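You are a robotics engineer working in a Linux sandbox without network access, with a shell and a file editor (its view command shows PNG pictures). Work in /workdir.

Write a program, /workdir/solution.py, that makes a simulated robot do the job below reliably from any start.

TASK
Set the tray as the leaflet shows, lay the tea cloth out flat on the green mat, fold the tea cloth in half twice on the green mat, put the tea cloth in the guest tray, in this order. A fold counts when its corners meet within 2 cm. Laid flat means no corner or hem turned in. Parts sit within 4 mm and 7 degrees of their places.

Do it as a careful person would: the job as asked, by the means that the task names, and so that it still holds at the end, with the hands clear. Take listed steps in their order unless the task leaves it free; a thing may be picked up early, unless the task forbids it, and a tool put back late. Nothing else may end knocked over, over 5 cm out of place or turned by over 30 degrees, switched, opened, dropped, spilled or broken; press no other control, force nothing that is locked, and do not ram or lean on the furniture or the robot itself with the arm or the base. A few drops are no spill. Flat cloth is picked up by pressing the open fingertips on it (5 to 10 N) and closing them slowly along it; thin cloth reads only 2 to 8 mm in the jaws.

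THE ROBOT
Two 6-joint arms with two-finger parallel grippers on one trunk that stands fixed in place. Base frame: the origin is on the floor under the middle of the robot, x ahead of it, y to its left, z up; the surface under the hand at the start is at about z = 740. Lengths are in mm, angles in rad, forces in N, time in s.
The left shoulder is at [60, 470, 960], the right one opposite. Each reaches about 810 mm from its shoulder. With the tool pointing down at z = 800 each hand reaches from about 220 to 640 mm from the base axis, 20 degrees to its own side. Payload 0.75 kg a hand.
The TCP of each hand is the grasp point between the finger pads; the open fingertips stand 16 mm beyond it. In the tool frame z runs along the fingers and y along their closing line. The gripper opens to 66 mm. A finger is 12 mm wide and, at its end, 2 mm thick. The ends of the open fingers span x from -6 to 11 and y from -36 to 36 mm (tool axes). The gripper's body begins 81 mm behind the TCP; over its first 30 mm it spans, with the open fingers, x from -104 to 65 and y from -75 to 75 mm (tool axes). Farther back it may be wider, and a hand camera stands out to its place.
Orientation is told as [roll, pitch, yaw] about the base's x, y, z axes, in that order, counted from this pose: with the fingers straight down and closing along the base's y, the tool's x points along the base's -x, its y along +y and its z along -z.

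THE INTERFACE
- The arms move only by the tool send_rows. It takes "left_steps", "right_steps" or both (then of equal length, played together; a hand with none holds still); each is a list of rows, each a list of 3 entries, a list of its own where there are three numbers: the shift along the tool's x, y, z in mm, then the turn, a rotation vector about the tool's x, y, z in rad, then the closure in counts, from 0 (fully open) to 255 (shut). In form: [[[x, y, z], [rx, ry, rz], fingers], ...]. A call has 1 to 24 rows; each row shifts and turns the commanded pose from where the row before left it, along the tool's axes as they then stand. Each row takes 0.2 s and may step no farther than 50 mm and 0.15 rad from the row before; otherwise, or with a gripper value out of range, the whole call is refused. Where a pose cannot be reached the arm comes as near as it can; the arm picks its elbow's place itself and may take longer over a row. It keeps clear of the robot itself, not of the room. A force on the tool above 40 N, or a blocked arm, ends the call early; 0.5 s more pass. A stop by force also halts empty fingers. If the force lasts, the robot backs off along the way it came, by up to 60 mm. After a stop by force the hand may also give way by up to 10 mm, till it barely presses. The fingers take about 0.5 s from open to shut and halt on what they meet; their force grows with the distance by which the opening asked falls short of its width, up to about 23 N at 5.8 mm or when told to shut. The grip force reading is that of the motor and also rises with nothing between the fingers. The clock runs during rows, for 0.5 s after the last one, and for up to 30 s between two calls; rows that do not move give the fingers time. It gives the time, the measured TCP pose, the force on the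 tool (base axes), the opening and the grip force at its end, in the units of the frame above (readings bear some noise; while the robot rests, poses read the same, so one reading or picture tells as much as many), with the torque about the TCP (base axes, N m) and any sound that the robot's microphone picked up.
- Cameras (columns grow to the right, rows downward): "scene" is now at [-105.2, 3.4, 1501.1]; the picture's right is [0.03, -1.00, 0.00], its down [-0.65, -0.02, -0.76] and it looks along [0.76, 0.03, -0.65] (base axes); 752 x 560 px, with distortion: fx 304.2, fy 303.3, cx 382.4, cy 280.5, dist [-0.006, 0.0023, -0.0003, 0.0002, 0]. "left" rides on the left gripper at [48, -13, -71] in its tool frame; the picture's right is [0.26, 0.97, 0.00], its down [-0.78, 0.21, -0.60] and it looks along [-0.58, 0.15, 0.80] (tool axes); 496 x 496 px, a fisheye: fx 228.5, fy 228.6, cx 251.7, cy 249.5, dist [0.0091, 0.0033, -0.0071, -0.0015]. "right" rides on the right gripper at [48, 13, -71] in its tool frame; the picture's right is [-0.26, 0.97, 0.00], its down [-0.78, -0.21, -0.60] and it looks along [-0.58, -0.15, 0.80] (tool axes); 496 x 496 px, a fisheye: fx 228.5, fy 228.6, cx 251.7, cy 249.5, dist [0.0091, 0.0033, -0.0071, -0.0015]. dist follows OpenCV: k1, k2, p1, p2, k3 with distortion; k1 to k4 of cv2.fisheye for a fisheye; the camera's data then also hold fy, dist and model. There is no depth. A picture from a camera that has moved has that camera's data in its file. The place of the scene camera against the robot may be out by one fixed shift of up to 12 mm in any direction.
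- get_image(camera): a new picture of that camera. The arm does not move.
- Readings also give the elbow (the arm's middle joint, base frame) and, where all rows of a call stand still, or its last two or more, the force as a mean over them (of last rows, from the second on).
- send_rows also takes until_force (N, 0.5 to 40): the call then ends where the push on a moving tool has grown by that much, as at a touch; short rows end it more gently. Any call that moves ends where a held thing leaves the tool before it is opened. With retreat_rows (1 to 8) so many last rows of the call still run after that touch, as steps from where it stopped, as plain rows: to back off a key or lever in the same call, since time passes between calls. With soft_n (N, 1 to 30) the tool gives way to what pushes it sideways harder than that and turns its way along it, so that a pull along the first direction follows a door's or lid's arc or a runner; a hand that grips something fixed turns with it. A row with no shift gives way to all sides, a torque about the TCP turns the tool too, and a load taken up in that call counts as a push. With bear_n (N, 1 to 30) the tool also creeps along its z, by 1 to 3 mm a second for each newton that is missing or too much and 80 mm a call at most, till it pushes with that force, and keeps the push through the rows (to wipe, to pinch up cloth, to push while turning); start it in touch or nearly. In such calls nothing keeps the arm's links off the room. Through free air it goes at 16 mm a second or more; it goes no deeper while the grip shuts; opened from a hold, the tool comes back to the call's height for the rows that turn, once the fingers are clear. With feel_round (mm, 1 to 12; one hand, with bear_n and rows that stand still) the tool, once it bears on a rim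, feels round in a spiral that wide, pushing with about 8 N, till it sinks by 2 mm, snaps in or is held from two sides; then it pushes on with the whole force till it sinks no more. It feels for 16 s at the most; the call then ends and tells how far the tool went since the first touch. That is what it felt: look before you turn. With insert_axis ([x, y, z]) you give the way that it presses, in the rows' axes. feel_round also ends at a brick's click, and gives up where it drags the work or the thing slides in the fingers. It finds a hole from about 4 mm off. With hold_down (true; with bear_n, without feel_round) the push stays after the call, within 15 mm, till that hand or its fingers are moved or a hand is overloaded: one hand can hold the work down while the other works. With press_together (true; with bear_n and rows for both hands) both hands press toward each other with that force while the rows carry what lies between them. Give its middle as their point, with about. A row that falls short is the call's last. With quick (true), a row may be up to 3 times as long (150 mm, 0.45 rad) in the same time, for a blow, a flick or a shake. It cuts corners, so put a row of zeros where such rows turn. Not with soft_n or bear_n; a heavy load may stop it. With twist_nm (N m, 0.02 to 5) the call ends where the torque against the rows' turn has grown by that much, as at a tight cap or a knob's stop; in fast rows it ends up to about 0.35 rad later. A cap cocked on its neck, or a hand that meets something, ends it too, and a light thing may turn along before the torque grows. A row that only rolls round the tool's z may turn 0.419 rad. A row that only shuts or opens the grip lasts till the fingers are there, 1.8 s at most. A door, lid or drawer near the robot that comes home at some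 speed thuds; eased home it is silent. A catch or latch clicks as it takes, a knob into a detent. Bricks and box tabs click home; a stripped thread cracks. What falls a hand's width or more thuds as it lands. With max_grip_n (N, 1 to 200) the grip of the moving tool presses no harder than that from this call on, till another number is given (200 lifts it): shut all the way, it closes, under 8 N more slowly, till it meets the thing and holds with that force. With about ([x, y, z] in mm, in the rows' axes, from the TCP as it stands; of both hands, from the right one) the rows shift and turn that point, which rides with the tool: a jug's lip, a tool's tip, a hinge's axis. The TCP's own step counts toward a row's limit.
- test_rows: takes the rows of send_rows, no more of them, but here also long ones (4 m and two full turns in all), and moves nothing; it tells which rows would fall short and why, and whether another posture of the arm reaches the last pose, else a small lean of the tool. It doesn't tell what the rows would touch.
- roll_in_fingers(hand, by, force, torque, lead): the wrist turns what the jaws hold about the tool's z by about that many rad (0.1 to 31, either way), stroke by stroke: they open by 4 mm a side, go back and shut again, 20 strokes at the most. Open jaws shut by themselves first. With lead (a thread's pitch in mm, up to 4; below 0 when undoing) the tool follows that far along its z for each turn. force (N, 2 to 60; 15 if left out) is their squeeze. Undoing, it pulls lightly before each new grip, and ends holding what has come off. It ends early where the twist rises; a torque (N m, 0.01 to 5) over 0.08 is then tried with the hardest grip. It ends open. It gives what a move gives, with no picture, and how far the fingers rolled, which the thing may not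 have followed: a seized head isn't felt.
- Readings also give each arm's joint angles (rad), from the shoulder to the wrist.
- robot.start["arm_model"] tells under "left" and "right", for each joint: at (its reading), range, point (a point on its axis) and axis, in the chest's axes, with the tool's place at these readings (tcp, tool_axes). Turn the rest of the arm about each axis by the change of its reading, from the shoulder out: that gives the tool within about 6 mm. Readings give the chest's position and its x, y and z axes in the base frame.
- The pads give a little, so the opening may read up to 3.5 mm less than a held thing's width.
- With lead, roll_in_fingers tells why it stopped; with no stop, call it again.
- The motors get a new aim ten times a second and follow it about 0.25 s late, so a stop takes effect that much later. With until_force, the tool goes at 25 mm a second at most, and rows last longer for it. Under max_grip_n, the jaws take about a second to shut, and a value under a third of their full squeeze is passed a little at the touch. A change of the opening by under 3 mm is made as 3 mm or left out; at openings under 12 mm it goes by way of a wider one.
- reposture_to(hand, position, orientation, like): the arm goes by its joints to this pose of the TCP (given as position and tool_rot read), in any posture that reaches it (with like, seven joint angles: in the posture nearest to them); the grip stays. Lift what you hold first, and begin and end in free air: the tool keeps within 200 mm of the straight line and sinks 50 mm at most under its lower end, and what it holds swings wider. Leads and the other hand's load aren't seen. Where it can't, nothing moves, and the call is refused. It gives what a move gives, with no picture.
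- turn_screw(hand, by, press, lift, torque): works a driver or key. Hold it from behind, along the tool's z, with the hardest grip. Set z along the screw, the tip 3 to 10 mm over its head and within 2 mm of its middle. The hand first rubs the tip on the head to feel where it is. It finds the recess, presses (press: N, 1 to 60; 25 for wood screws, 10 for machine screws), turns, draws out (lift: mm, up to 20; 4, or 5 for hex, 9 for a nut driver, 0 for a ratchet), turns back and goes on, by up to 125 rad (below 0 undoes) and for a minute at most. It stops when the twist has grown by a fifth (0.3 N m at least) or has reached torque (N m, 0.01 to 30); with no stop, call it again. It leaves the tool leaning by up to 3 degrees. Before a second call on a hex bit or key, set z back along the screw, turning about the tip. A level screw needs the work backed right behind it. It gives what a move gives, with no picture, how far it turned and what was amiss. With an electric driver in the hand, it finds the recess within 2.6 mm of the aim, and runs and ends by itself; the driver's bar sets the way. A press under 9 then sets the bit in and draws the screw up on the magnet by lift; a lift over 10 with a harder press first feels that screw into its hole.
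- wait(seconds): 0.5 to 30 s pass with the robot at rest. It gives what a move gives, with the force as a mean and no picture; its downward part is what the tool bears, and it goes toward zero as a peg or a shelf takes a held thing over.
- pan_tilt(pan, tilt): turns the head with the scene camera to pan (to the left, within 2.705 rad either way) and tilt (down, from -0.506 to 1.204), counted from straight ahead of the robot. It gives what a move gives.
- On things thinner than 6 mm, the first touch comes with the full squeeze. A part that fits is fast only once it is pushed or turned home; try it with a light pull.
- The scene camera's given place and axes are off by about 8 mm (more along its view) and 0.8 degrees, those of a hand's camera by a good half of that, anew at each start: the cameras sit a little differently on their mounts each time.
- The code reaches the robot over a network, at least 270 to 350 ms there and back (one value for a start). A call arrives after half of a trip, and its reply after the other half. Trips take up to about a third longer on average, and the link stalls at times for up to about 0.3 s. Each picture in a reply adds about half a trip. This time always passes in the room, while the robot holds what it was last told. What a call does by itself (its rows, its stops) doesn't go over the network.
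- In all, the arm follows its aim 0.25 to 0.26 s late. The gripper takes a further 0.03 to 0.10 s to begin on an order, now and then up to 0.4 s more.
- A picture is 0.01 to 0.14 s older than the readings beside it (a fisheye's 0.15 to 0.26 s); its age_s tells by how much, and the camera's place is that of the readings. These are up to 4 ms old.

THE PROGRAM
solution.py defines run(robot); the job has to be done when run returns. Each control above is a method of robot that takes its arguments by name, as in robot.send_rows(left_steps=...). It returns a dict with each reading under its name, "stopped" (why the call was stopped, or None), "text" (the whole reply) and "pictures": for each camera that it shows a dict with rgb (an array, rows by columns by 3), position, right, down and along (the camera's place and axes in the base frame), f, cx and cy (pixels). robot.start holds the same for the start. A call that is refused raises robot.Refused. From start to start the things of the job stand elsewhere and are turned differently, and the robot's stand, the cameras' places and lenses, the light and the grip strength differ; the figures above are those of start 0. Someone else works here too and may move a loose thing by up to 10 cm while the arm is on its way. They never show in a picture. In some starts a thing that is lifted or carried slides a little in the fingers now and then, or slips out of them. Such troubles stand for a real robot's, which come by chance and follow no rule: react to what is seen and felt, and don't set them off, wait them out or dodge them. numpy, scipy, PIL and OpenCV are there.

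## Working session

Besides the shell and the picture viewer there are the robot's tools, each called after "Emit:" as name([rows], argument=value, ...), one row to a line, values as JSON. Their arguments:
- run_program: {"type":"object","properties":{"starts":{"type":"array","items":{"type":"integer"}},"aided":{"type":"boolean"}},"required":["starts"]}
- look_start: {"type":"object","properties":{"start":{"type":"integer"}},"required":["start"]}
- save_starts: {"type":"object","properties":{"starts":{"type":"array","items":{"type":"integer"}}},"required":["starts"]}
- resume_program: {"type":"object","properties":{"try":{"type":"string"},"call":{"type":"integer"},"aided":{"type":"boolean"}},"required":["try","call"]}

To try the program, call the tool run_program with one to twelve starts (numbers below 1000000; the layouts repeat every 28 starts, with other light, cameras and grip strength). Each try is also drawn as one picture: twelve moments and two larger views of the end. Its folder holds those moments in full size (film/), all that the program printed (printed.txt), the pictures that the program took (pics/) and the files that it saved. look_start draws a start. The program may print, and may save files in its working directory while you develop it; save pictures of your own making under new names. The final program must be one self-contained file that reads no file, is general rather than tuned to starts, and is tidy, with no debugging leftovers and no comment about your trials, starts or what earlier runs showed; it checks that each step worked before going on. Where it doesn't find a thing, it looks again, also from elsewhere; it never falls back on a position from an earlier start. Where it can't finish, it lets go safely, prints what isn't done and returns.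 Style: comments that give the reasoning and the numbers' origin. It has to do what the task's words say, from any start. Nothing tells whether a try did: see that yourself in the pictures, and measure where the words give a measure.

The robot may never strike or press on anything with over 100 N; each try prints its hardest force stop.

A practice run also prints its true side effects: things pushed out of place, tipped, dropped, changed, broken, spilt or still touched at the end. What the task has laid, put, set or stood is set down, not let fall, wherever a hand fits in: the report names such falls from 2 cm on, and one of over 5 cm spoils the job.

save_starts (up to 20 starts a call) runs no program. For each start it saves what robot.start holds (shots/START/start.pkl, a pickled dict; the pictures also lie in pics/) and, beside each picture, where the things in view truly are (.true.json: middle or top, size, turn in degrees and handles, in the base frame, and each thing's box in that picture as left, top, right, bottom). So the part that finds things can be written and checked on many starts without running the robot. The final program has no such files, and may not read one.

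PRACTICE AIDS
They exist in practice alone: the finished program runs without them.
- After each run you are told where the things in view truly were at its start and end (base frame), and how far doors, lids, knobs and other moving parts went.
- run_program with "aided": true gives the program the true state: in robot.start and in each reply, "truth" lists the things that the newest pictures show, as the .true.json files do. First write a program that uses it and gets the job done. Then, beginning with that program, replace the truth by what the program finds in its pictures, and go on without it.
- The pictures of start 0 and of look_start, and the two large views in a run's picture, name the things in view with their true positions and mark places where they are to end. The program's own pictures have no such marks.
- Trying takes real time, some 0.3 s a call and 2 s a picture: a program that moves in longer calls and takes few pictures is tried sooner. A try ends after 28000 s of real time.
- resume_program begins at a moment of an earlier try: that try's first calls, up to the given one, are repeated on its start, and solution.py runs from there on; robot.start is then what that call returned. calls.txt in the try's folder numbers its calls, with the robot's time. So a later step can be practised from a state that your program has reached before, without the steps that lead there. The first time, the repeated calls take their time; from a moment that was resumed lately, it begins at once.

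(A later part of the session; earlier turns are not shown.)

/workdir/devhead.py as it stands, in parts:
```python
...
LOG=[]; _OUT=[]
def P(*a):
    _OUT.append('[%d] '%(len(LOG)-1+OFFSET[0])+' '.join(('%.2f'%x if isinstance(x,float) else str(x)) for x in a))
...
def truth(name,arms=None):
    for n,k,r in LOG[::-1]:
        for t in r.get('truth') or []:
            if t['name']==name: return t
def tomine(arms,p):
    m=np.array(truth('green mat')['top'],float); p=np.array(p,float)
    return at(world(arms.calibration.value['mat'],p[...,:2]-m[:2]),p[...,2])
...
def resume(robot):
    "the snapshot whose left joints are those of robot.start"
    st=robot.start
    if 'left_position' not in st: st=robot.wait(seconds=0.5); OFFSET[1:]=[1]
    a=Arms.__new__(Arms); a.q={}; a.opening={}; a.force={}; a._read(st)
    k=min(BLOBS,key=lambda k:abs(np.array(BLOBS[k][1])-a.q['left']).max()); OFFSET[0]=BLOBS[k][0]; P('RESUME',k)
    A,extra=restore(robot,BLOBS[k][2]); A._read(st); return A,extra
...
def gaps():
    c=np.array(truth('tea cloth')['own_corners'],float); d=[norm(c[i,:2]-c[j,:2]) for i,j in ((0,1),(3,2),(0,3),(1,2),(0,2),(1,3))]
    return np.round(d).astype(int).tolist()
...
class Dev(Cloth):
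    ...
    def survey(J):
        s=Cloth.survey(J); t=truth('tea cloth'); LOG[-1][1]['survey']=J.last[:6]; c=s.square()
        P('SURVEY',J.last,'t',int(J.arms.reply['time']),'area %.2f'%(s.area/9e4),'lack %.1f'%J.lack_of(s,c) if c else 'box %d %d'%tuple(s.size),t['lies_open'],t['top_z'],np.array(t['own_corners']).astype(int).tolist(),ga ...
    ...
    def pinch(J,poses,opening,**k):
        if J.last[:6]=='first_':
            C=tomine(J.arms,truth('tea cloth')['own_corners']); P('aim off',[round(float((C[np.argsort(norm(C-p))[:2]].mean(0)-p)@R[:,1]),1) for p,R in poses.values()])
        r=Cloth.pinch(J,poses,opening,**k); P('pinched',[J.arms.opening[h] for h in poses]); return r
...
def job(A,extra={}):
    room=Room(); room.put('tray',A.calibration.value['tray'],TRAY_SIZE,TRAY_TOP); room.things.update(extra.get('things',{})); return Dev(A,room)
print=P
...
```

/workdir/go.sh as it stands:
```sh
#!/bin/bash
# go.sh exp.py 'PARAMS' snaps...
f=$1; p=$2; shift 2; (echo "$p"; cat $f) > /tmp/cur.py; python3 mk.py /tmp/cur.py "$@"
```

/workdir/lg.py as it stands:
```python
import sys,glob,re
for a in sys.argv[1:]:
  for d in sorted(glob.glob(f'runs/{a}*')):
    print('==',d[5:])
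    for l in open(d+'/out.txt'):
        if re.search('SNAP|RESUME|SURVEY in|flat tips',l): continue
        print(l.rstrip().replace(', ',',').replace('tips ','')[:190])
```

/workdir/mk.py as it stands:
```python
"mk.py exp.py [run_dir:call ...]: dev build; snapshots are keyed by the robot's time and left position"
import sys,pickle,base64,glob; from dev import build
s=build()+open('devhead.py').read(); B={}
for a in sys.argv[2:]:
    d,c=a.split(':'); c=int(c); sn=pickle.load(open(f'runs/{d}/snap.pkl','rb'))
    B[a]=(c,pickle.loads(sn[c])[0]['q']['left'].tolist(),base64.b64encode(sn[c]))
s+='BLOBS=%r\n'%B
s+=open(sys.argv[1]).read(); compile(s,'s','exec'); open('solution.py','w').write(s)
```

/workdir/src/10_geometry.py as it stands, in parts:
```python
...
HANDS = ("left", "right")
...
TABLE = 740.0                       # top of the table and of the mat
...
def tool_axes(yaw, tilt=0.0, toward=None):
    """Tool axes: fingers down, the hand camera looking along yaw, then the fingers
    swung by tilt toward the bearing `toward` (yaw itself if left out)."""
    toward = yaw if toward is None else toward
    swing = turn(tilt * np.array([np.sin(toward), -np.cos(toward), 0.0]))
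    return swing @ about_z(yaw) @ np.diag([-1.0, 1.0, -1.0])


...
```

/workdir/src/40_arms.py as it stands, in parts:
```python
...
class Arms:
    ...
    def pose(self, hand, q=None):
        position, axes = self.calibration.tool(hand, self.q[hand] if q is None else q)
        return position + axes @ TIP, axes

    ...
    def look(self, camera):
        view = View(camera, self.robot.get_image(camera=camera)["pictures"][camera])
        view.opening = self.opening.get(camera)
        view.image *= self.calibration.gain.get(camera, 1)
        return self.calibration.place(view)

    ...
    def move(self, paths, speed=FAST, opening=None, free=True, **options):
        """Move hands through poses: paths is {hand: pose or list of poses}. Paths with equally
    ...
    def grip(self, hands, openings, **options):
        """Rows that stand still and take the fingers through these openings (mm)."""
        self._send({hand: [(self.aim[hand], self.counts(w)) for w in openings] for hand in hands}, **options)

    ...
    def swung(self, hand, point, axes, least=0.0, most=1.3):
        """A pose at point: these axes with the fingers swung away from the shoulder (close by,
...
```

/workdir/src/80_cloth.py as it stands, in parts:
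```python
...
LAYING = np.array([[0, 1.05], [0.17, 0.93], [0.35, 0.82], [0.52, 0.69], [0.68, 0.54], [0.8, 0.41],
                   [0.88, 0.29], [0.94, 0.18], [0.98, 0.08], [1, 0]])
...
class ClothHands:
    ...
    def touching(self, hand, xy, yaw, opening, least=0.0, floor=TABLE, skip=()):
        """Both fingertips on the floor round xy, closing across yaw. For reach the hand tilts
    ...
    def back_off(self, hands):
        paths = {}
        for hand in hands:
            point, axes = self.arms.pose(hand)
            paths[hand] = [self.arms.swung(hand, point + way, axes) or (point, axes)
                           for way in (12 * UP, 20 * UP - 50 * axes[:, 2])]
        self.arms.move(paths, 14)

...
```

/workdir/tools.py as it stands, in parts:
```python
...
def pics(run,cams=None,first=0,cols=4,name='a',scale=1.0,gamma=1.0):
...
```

View /workdir/v/a.png

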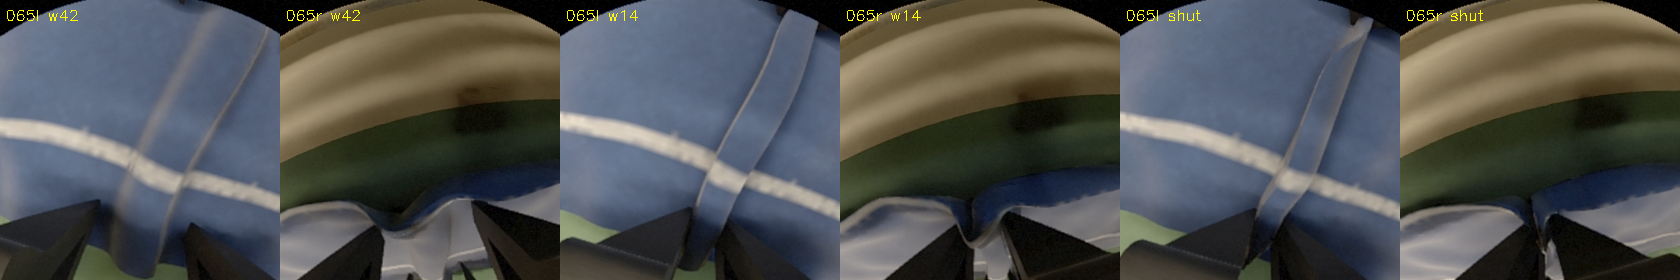

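```bash
cd /workdir
cat > exp/e41.py <<'E'
def tc(A,tag,pics=()):
    A.look('scene'); LOG[-1][1]['survey']=tag; t=truth('tea cloth'); C=tomine(A,t['own_corners'])
    P(tag,A.pose(H)[0].round(),A.opening[H],C.round().astype(int).tolist(),gaps(),t['top_z'])
    for h in pics: A.look(h)
    return C
H='left'
def ulay(A,J,axes,L,held,foot,x,yf):
    "L: length below the fingertips"
    def go(pts,v=12): A.move({H:[A.swung(H,np.array(p,float),axes) for p in pts]},v)
    p=A.pose(H)[0]; top=TABLE+L+25
    go([(p[0],p[1]-d*L,TABLE+z*L) for d,z in((.06,.18),(.2,.41),(.48,.69),(.8,.93))]+[(p[0],p[1]-.9*L,top)],16)
    go([(x,yf+BRUSH,top)],16); A.grip([H],[0]*5); C=tc(A,'hang',['right']); off=C[held].mean(0)-A.pose(H)[0]
    a=LAYING[:5]; go([(x,yf+BRUSH-k*L-BRUSH*min(1,i/2.5),TABLE+z*L) for i,(k,z) in enumerate(a) if z*L>HZ]+[(x,yf-np.interp(-HZ/L,-a[:,1],a[:,0])*L,TABLE+HZ)]); C=tc(A,'foot',['right'])
    f=C[foot].mean(0); p=A.pose(H)[0]
    for k in (0,1):
        end=np.array([f[0]-GX,f[1]-GY]); cy=f[1]-150
        arc=[(p[0]+(end[0]-p[0])*s,cy+(end[1]-cy)*np.sin(t),TABLE+14+(HZ-14)*np.cos(t)) for s,t in zip((.2,.4,.6,.8,.9,1),np.linspace(0,np.pi/2,6))]
        go(arc[:4] if k==0 else arc[4:],10); C=tc(A,'arc%d'%k,['right']); f=C[foot].mean(0)
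@harness
def run(robot):
    A,x=resume(robot); J=job(A,x); s=J.survey(); C=tc(A,'start'); held=np.argsort(-C[:,1])[:2]; foot=np.argsort(-C[:,1])[2:]
    c=C[held]; xy=np.array([c[:,0].mean()-GX,c[:,1].min()-36]); pose=J.touching(H,xy,0.,58.)
    J.pinch({H:pose},58.); tc(A,'pinched',[H])
    A.move({'right':(np.array([480.,-170,900]),tool_axes(2.0,.35))},opening=66)
    ulay(A,J,pose[1],236.,held,foot,380.,130.)
    A.grip([H],[24.]); J.back_off([H]); tc(A,'free',HANDS); J.survey()
E
./go.sh exp/e41.py 'GX=60;GY=8;BRUSH=40;HZ=135' 064_start22:172
```

```text
(no output)
```

Emit:
resume_program(try="064_start22", call=172, aided=true)

```text
start 22: the program ran to its end; ended at 484 s after 34 calls; force stops 0; side effects: none; picture: runs/066_start22/film.png
truly, at the start (base frame, mm): drip bowl middle [605.0, 271.0, 755.0], turned -81.0 degrees; tea mug middle [740.0, 322.0, 777.0], turned 99.0 degrees; tea infuser middle [618.0, 445.0, 764.0], turned -53.0 degrees; mug lid middle [527.0, 377.0, 754.0], turned 92.0 degrees; tea cloth middle [361.0, 362.0, 760.0], its own corners [[282.0, 439.0, 750.0], [296.0, 270.0, 749.0], [430.0, 276.0, 745.0], [437.0, 454.0, 745.0]], 32% lying open; green mat top [465.0, 30.0, 740.0], turned -90.0 degrees; tray top [413.0, -300.0, 746.0], turned -90.0 degrees; bamboo basket middle [363.0, 362.0, 755.0], turned -88.0 degrees
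truly, at the end (base frame, mm): drip bowl middle [605.0, 271.0, 755.0], turned -81.0 degrees; tea mug middle [740.0, 322.0, 777.0], turned 99.0 degrees; tea infuser middle [618.0, 445.0, 764.0], turned -53.0 degrees; mug lid middle [527.0, 377.0, 754.0], turned 92.0 degrees; tea cloth middle [369.0, 68.0, 752.0], its own corners [[409.0, 84.0, 741.0], [446.0, 111.0, 741.0], [399.0, 133.0, 748.0], [379.0, 77.0, 743.0]], 24% lying open; green mat top [465.0, 30.0, 740.0], turned -90.0 degrees; tray top [413.0, -300.0, 746.0], turned -90.0 degrees; bamboo basket middle [363.0, 360.0, 755.0], turned -88.0 degrees; red tin middle [410.0, -970.0, 750.0], turned -90.0 degrees
```

```bash
cd /workdir; python3 lg.py 066 | grep -v '^  '; python3 -c "
from tools import *
print(pics('066',('right','left'),cols=4,gamma=.7,scale=.7))"
```

```text
== 066_start22
[175] start [291. 640. 988.] 66.00 [[445,-123,744],[447,-110,748],[425,182,741],[432,174,741]] [13,11,297,293,306,284] 754.00
[182] pinched [2.9]
[183] pinched [366. 136. 757.] 2.90 [[443,-121,744],[450,-93,750],[398,166,774],[432,171,741]] [29,34,292,264,291,265] 779.00
[189] hang [ 380.  170. 1002.] 2.90 [[409,85,742],[448,165,768],[416,198,1019],[383,164,805]] [89,47,83,46,113,65] 1025.00
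[192] foot [382. -25. 878.] 2.90 [[409,85,741],[441,122,744],[405,8,897],[374,86,747]] [49,84,35,120,77,76] 903.00
[195] arc0 [366.  72. 822.] 2.90 [[409,84,741],[446,111,741],[400,101,840],[379,77,744]] [46,32,31,47,19,75] 846.00
[198] arc1 [368.  88. 756.] 2.90 [[409,85,741],[446,111,741],[393,121,778],[379,77,743]] [45,46,31,54,39,75] 789.00
[202] free [368.  89. 823.] 24.00 [[409,84,741],[446,111,741],[399,133,748],[379,77,743]] [46,59,31,52,50,75] 790.00
[206] real 98.77
[12, 18, 21, 24, 27, 31, 32]
```

View /workdir/v/a.png

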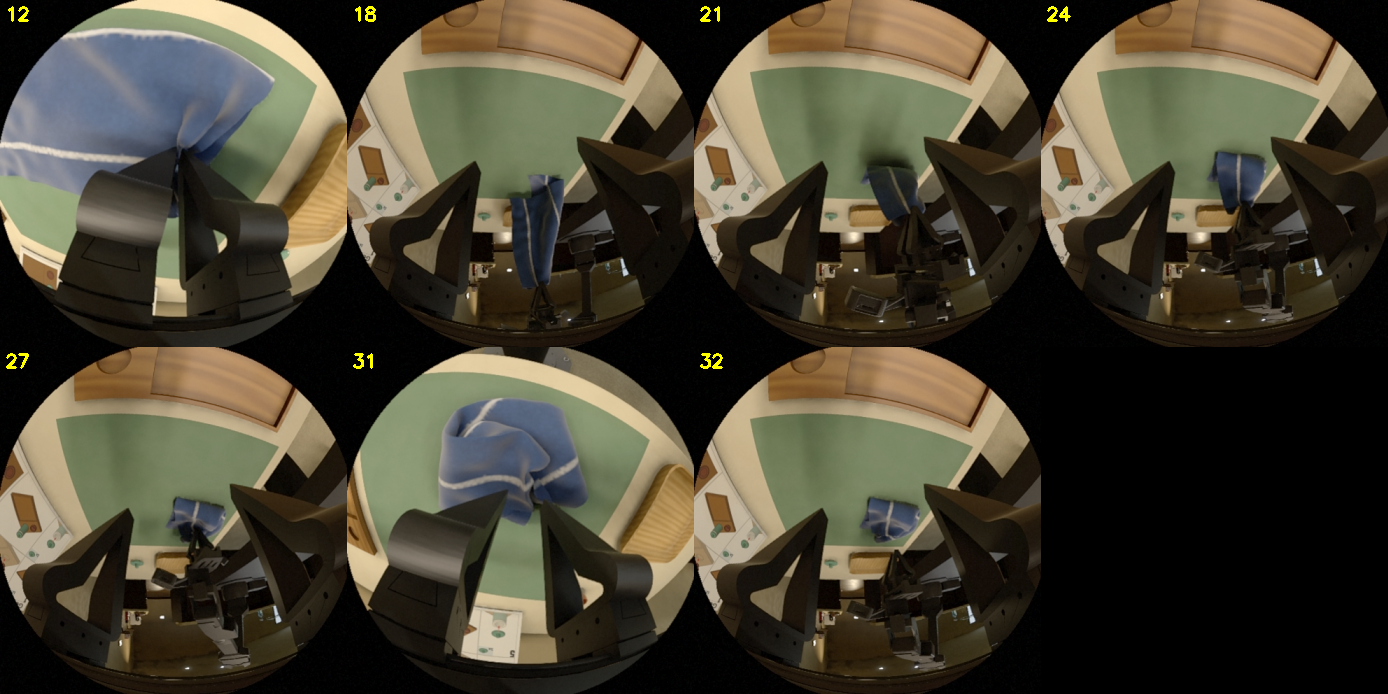

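```bash
cd /workdir; wc -l src/*.py
```

```text
  146 src/10_geometry.py
  162 src/20_pictures.py
  180 src/30_calibration.py
  282 src/40_arms.py
   92 src/50_room.py
  140 src/70_seeing_cloth.py
  218 src/80_cloth.py
  231 src/82_spreading.py
   96 src/84_folding.py
 1547 total
```

```bash
cd /workdir; cat src/10_geometry.py src/40_arms.py
```

```text
import cv2
import numpy as np
from scipy.optimize import least_squares
from scipy.spatial.transform import Rotation

HANDS = ("left", "right")
SIDE = {"left": 1.0, "right": -1.0}
UP = np.array([0.0, 0.0, 1.0])
TABLE = 740.0                       # top of the table and of the mat


class Trouble(Exception):
    """A step could not be done; the text says which."""


# ---------------------------------------------------------------- geometry

def unit(v):
    v = np.asarray(v, float)
    return v / (np.linalg.norm(v, axis=-1, keepdims=True) + 1e-12)


def norm(v):
    return np.linalg.norm(v, axis=-1)


def at(xy, z):
    """The point(s) xy at height z."""
    xy = np.asarray(xy, float)[..., :2]
    return np.concatenate([xy, np.broadcast_to(np.asarray(z, float), xy.shape[:-1])[..., None]], -1)


def heading(angle):
    return np.stack([np.cos(angle), np.sin(angle)], -1)


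def bearing(v):
    return np.arctan2(v[..., 1], v[..., 0])


def wrap(angle, period=2 * np.pi):
    return (angle + period / 2) % period - period / 2


def turn(vector):
    return cv2.Rodrigues(np.asarray(vector, float))[0]


def turn_of(matrix):
    return Rotation.from_matrix(matrix).as_rotvec()


def about_z(a):
    c, s = np.cos(a), np.sin(a)
    return np.array([[c, -s, 0], [s, c, 0], [0, 0, 1.0]])


def about_y(a):
    c, s = np.cos(a), np.sin(a)
    return np.array([[c, 0, s], [0, 1.0, 0], [-s, 0, c]])


def tool_axes(yaw, tilt=0.0, toward=None):
    """Tool axes: fingers down, the hand camera looking along yaw, then the fingers
    swung by tilt toward the bearing `toward` (yaw itself if left out)."""
    toward = yaw if toward is None else toward
    swing = turn(tilt * np.array([np.sin(toward), -np.cos(toward), 0.0]))
    return swing @ about_z(yaw) @ np.diag([-1.0, 1.0, -1.0])


def yaw_of(axes):
    return bearing(axes[:, 1]) - np.pi / 2


def left_of(v):
    return np.stack([-v[..., 1], v[..., 0]], -1)


def rectangle(place, size):
    """Corners, counter-clockwise from the near right, of a rectangle at (x, y, yaw)."""
    signs = np.array([[-1, -1], [1, -1], [1, 1], [-1, 1]]) * np.asarray(size) / 2
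    return place[:2] + signs @ about_z(place[2])[:2, :2].T


def local(place, points):
    """Points in the axes of a thing at (x, y, yaw)."""
    return (np.asarray(points, float)[..., :2] - place[:2]) @ about_z(place[2])[:2, :2]


def world(place, points):
    return np.asarray(points, float) @ about_z(place[2])[:2, :2].T + place[:2]


# -------------------------------------------------------------- kinematics
# Lengths are those of robot.start["arm_model"] with all joints at zero. The
# reading's third joint is fixed and left out; the left arm's roll joints count
# the other way round.

SHOULDER = {"left": np.array([60.0, 470.0, 960.0]), "right": np.array([60.0, -470.0, 960.0])}
JOINT_SIGN = {"left": np.array([-1.0, 1, 1, -1, 1, -1]), "right": np.ones(6)}
UPPER_ARM = np.array([59.6, 0.0, 300.0])
FOREARM = 300.0
HAND = 199.7
# The joints' ranges less a margin; the elbow and the wrist also stay clear of straight.
JOINT_LOW = np.array([-2.9, -1.7, 0.47, -2.9, 0.2, -2.9])
JOINT_HIGH = np.array([2.9, 1.17, 3.0, 2.9, 2.1, 2.9])


def forward(hand, q):
    """TCP, tool axes, elbow and wrist at joint angles q."""
    upper = about_z(q[0]) @ about_y(q[1])
    fore = upper @ about_y(q[2])
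    axes = fore @ about_z(q[3]) @ about_y(q[4]) @ about_z(q[5])
    elbow = SHOULDER[hand] + upper @ UPPER_ARM
    wrist = elbow + FOREARM * fore[:, 2]
    return wrist + HAND * axes[:, 2], axes, elbow, wrist


def inverse(hand, position, axes):
    """Elbow-up joint angles for a pose, or None beyond the arm's length."""
    w = position - HAND * axes[:, 2] - SHOULDER[hand]
    a, kink = norm(UPPER_ARM), np.arctan2(UPPER_ARM[0], UPPER_ARM[2])
    cosine = (w @ w - a * a - FOREARM ** 2) / (2 * a * FOREARM)
    if abs(cosine) > 1:
        return None
    bend = np.arccos(cosine)
    q0 = np.arctan2(w[1], w[0])
    q1 = (np.arctan2(norm(w[:2]), w[2]) - kink
          - np.arctan2(FOREARM * np.sin(bend), a + FOREARM * cosine))
    q2 = bend + kink
    m = (about_z(q0) @ about_y(q1 + q2)).T @ axes
    return np.array([q0, q1, q2, np.arctan2(m[1, 2], m[0, 2]),
                     np.arccos(np.clip(m[2, 2], -1, 1)), np.arctan2(m[2, 1], -m[2, 0])])


def camera_mount(hand):
    """Nominal place and axes (right, down, along) of a hand camera in its tool frame."""
    s = SIDE[hand]
    along = unit([-0.5767, 0.1528 * s, 0.8025])
    right = np.array([0.256 * s, 0.9667, 0.0])
    right = unit(right - along * (right @ along))
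    return np.array([48.0, -12.7 * s, -70.7]), np.stack([right, np.cross(along, right), along], 1)


MOUNT = {hand: camera_mount(hand) for hand in HANDS}


# ------------------------------------------------------------------ motion
# A joint comes to rest short of its aim by its friction, and the shoulder and elbow sag.
# Both were read off joint angles against commands and are added to the aim beforehand.

FRICTION = np.array([2.3, 12.5, 7.0, 2.5, 3.0, 2.5]) * 1e-3     # rad
TAKE_UP = np.array([2.0, 2.0, 5.0, 4.0, 4.0, 4.0]) * 1e-3       # travel over which it is added
STIFFNESS = 2.0                         # N per mm that the aim lies below a surface
FULL_OPEN = 66.0
FAST, STEADY, SLOW = 34.0, 20.0, 8.0    # mm a row
TURN_ARM = 300.0                        # a turn of 1 rad counts as so many mm of path


def sag(hand, q):
    elbow, wrist = (norm((p - SHOULDER[hand])[:2]) for p in forward(hand, q)[2:])
    return np.array([0, 2.3e-5 * (elbow + 1.4 * wrist), 2.7e-5 * (wrist - elbow), 0, 0, 0])


def between(a, b, share):
    """The pose that share of the way from pose a to pose b."""
    return a[0] + share * (b[0] - a[0]), a[1] @ turn(share * turn_of(a[1].T @ b[1]))


class Arms:
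    """Both arms in the calibrated frame. A pose is (fingertips' middle, tool axes)."""

    def __init__(self, robot):
        self.robot = robot
        self.calibration = Calibration(np.zeros(3), np.zeros(3))
        self.q, self.opening, self.force = {}, {}, {}
        self._read(robot.start)
        self.aim = {hand: self.q[hand] - sag(hand, self.q[hand]) for hand in HANDS}
        self.closure = {hand: 0 for hand in HANDS}

    def _read(self, reply):
        self.reply = reply
        for hand in HANDS:
            axes = Rotation.from_euler("xyz", reply[hand + "_tool_rot"]).as_matrix() @ tool_axes(0.0)
            q = inverse(hand, np.array(reply[hand + "_position"], float), axes)
            read = np.array(reply[hand + "_joint angles"])[[0, 1, 3, 4, 5, 6]] * JOINT_SIGN[hand]
            self.q[hand] = q if q is not None and abs(q - read).max() < 0.02 else read
            self.opening[hand] = reply[hand + "_grip_width"]
            self.force[hand] = np.array(reply.get(hand + "_mean force", reply[hand + "_contact_force"]))

    def pose(self, hand, q=None):
        position, axes = self.calibration.tool(hand, self.q[hand] if q is None else q)
        return position + axes @ TIP, axes

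    def joints(self, hand, pose):
        return self.calibration.joints(hand, pose[0] - pose[1] @ TIP, pose[1])

    def look(self, camera):
        view = View(camera, self.robot.get_image(camera=camera)["pictures"][camera])
        view.opening = self.opening.get(camera)
        view.image *= self.calibration.gain.get(camera, 1)
        return self.calibration.place(view)

    def _send(self, aims, bearable="as was asked", **options):
        """Play joint aims, one a row and hand. Returns whether it was stopped for the bearable reason."""
        count = len(next(iter(aims.values())))
        size = int(np.ceil(count / np.ceil(count / 24)))
        for first in range(0, count, size):
            steps = {}
            for hand, series in aims.items():
                steps[hand + "_steps"] = rows = []
                position, axes = forward(hand, self.aim[hand])[:2]
                for aim, closure in series[first:first + size]:
                    ahead, turned = forward(hand, aim)[:2]
                    shift, twist = (ahead - position) @ axes, turn_of(axes.T @ turned)
                    rows.append([shift.round(3).tolist(), twist.round(5).tolist(), int(closure)])
                    position, axes, self.aim[hand], self.closure[hand] = ahead, turned, aim, closure
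            reply = self.robot.send_rows(**steps, **options)
            self._read(reply)
            if reply["stopped"]:
                for hand in aims:       # a stop sets the command to the measured pose
                    self.aim[hand] = self.q[hand].copy()
                if bearable not in reply["stopped"]:
                    raise Trouble("a move was " + reply["stopped"].split(";")[0])
                return True
        return False

    def _track(self, hand, poses, lengths, shares):
        """Joint angles at those shares of a chain of straight lines from the present pose."""
        chain = [self.pose(hand)] + poses
        ends = np.r_[0, np.cumsum(lengths)]
        track = []
        for s in shares * ends[-1]:
            i = min(np.searchsorted(ends, s, "right"), len(poses)) - 1
            track.append(self.joints(hand, between(chain[i], chain[i + 1], (s - ends[i]) / lengths[i])))
        if track[-1] is None:
            raise Trouble("the %s hand can't reach %s" % (hand, poses[-1][0].round()))
        # Where the line leaves the arm's range, the joints go straight across the gap.
        track = [self.q[hand]] + track
        known = [i for i, q in enumerate(track) if q is not None]
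        return np.array([np.interp(np.arange(1, len(track)), known, [track[i][j] for i in known])
                         for j in range(6)]).T

    def _lengths(self, hand, poses):
        chain = [self.pose(hand)] + poses
        return [max(norm(b[0] - a[0]), TURN_ARM * norm(turn_of(a[1].T @ b[1])), 1e-3)
                for a, b in zip(chain, chain[1:])]

    def move(self, paths, speed=FAST, opening=None, free=True, **options):
        """Move hands through poses: paths is {hand: pose or list of poses}. Paths with equally
        many poses keep step. opening is one width, or two between which it changes on the way.
        free says that the hands end clear of everything."""
        paths = {hand: path if isinstance(path, list) else [path] for hand, path in paths.items()}
        lengths = {hand: self._lengths(hand, path) for hand, path in paths.items()}
        if len({len(path) for path in paths.values()}) == 1:
            lengths = dict.fromkeys(paths, np.max(list(lengths.values()), 0))
        length = max(sum(legs) for legs in lengths.values())
        count = int(np.ceil(length / speed))
        while True:
            # Ease in and out, so that nothing swings and the joints end on their friction's edge.
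            pace = np.ones(count)
            if length > 8:
                pace = np.r_[0.5, pace[1:], 0.55, 0.25]
            shares = np.cumsum(pace) / pace.sum()
            tracks = {hand: self._track(hand, path, lengths[hand], shares) for hand, path in paths.items()}
            aims, leans = {}, {}
            for hand, track in tracks.items():
                closures = [self.closure[hand] if opening is None else
                            self.counts(np.interp(share, (0, 1), np.broadcast_to(opening, 2))) for share in shares]
                before = self.q[hand]
                lean = np.clip((self.aim[hand] + sag(hand, before) - before) / FRICTION, -1, 1)
                aims[hand], sure = [], np.zeros(6)
                for q, closure in zip(track, closures):
                    lean = np.clip(lean + (q - before) / TAKE_UP, -1, 1)
                    sure = np.where((q - before) * lean >= 0, sure + abs(q - before), 0)
                    aims[hand].append((q - sag(hand, q) + lean * FRICTION, closure))
                    before = q
                leans[hand] = lean, sure > 2 * TAKE_UP
            if all(self._within_a_row(hand, aims[hand]) for hand in aims):
                break
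            count += 1 + count // 4
        gaps = [hands_apart([self.pose(hand, tracks[hand][i] if hand in tracks else None) for hand in HANDS])
                for i in range(len(shares))]
        if min(gaps) < min(-4.0, gaps[0] - 1):      # the model is some 15 mm too fat
            raise Trouble("the hands would touch each other")
        stopped = self._send(aims, **options)
        if free and not stopped:
            # What a joint still lacks is a steady error of the aim; later moves make up for it.
            for hand, (lean, moved) in leans.items():
                resting = self.q[hand] - sag(hand, self.q[hand]) + lean * FRICTION
                self.aim[hand] = np.where(moved, resting, self.aim[hand])
        return stopped

    def _within_a_row(self, hand, aims):
        poses = [forward(hand, aim)[:2] for aim in [self.aim[hand]] + [a[0] for a in aims]]
        return all(norm(b[0] - a[0]) < 49 and norm(turn_of(a[1].T @ b[1])) < 0.147
                   for a, b in zip(poses, poses[1:]))

    def centre(self, targets, offset=np.zeros(3), within=0.7):
        """Bring the fingertips, or a point at that offset from them in the tool's axes, over
        {hand: (x, y)}. Only the arm's foot and the wrist turn: they have little friction."""
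        def spot(hand, q):
            position, axes = self.calibration.tool(hand, q)
            return (position + axes @ (TIP + offset))[:2]

        for _ in range(4):
            aims = {}
            for hand, target in targets.items():
                here = spot(hand, self.q[hand])
                if norm(target[:2] - here) > within:
                    joints = np.eye(6)[[0, 4]]
                    levers = np.array([spot(hand, self.q[hand] + 1e-3 * j) - here for j in joints]) / 1e-3
                    change = np.linalg.solve(levers.T, target[:2] - here) @ joints
                    aims[hand] = [(self.aim[hand] + np.clip(1.1 * change, -0.03, 0.03), self.closure[hand])]
            if not aims:
                break
            self._send(aims)

    @staticmethod
    def counts(opening):
        return int(round(255 * (1 - np.clip(opening / FULL_OPEN, 0, 1))))

    def grip(self, hands, openings, **options):
        """Rows that stand still and take the fingers through these openings (mm)."""
        self._send({hand: [(self.aim[hand], self.counts(w)) for w in openings] for hand in hands}, **options)

    def glide(self, hands, openings):
        """The same at an even 0.2 s a row: a slight roll to and fro keeps rows from waiting."""
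        roll = np.array([0, 0, 0, 0, 0, 0.002])
        aims = {hand: self.aim[hand] for hand in hands}
        rows = {hand: [(aims[hand] + i % 2 * roll, self.counts(w)) for i, w in enumerate(openings)] for hand in hands}
        # Cloth that brushes the pads while it buckles can count as a thing that got lost.
        if self._send(rows, "left the tool"):
            self._send({hand: rows[hand][-1:] for hand in hands}, "left the tool")

    def press(self, hands, force):
        """With the fingertips on something, shift their aim until they push with about that force.
        Returns how far each aim was raised."""
        raised = dict.fromkeys(hands, 0.0)
        for _ in range(5):
            aims = {}
            for hand in hands:
                step = np.clip((self.force[hand][2] - force) / STIFFNESS, -4, 3)
                position, axes = forward(hand, self.aim[hand])[:2]
                aim = inverse(hand, position + step * UP, axes)
                if abs(step) > 1.2 and aim is not None:
                    aims[hand] = [(aim, self.closure[hand])]
                    raised[hand] += step
            if not aims:
                break
            self._send(aims)
        return raised

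    def reaches(self, hand, pose):
        """Whether the pose leaves every joint room for corrections."""
        q = self.joints(hand, pose)
        return q is not None and (q > JOINT_LOW + 0.09).all() and (q < JOINT_HIGH - 0.06).all()

    def swung(self, hand, point, axes, least=0.0, most=1.3):
        """A pose at point: these axes with the fingers swung away from the shoulder (close by,
        toward it) just as far as the reach needs. None if there is none."""
        outward = bearing(point - SHOULDER[hand])
        for tilt in sorted(np.arange(least - 0.6, most + 1e-6, 0.03), key=lambda tilt: abs(tilt - least)):
            pose = np.array(point, float), turn(tilt * np.array([np.sin(outward), -np.cos(outward), 0])) @ axes
            if self.reaches(hand, pose):
                return pose
        return None

    def reaching(self, hand, point, yaw=None, least=0.0, most=1.0):
        """The same from upright fingers."""
        yaw = bearing(point - SHOULDER[hand]) if yaw is None else yaw
        return self.swung(hand, point, tool_axes(yaw), least, most)

    def parked(self, hand):
        """Beside the table's middle, where the hand hides nothing from the scene camera."""
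        return np.array([290.0, 640.0 * SIDE[hand], 985.0]), tool_axes(0.0)

    def park(self, hands=HANDS):
        paths = {}
        for hand in hands:
            position, axes = self.pose(hand)
            # Up first: at 900 the fingertips clear all that stands on the table.
            rise = self.swung(hand, at(position, 900.0), axes) if position[2] < 880 else None
            paths[hand] = ([rise] if rise else []) + [self.parked(hand)]
        self.move(paths)


def calibrate(arms):
    """Find mat and tray, and fit the errors of arms and cameras."""
    arms.park()
    for pan, tilt in ((0.0, 0.85), (0.0, 0.7), (0.25, 0.95), (-0.25, 0.95)):
        arms.robot.pan_tilt(pan=pan, tilt=tilt)
        arms.robot.wait(seconds=0.5)
        scene = arms.look("scene")
        mat, tray = find_mat_and_tray(scene)
        if mat is not None and tray is not None:
            break
    else:
        raise Trouble("the green mat or the guest tray was not found")
    calibration = arms.calibration = Calibration(mat, tray)
    views = {"scene": [scene], "left": [], "right": []}
    # Each hand looks at the edges from places and turns that move every joint. Entries:
    # x from the mat's middle, y from it toward the hand's side, height, yaw inward, tilt.
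    near_mat = [(-160, 40, 980, 0.2, 0.0), (-60, 20, 900, 0.9, 0.4), (-150, 0, 890, -0.1, 0.0)]
    aside = [(-130, 290, 960, 0.5, 0.0), (0, 270, 900, 0.8, 0.0), (-140, 250, 900, 0.0, 0.35)]
    for first in HANDS:
        for stations in zip(near_mat, aside):
            poses = {}
            for hand in HANDS:
                x, y, z, yaw, tilt = stations[hand != first]
                point = at(mat[:2] + [x, y * SIDE[hand]], z)
                point[0] = np.clip(point[0], 280, 430)      # short of the leaflet
                poses[hand] = arms.reaching(hand, point, -yaw * SIDE[hand], tilt)
            arms.move({hand: pose for hand, pose in poses.items() if pose})
            arms.grip(HANDS, [FULL_OPEN])
            for hand in HANDS:
                views[hand].append(arms.look(hand))
    for series in views.values():
        calibration.balance(series)
        for view in series:
            calibration.add(view)
    fitted = calibration.solve()
    calibration.sightings = []
    for hand in HANDS:
        if fitted.get((hand, "mat"), 0) < 200 or fitted.get((hand, "fingers"), 0) < 100:
            raise Trouble("the %s hand's camera could not be calibrated" % hand)
    return fitted
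```

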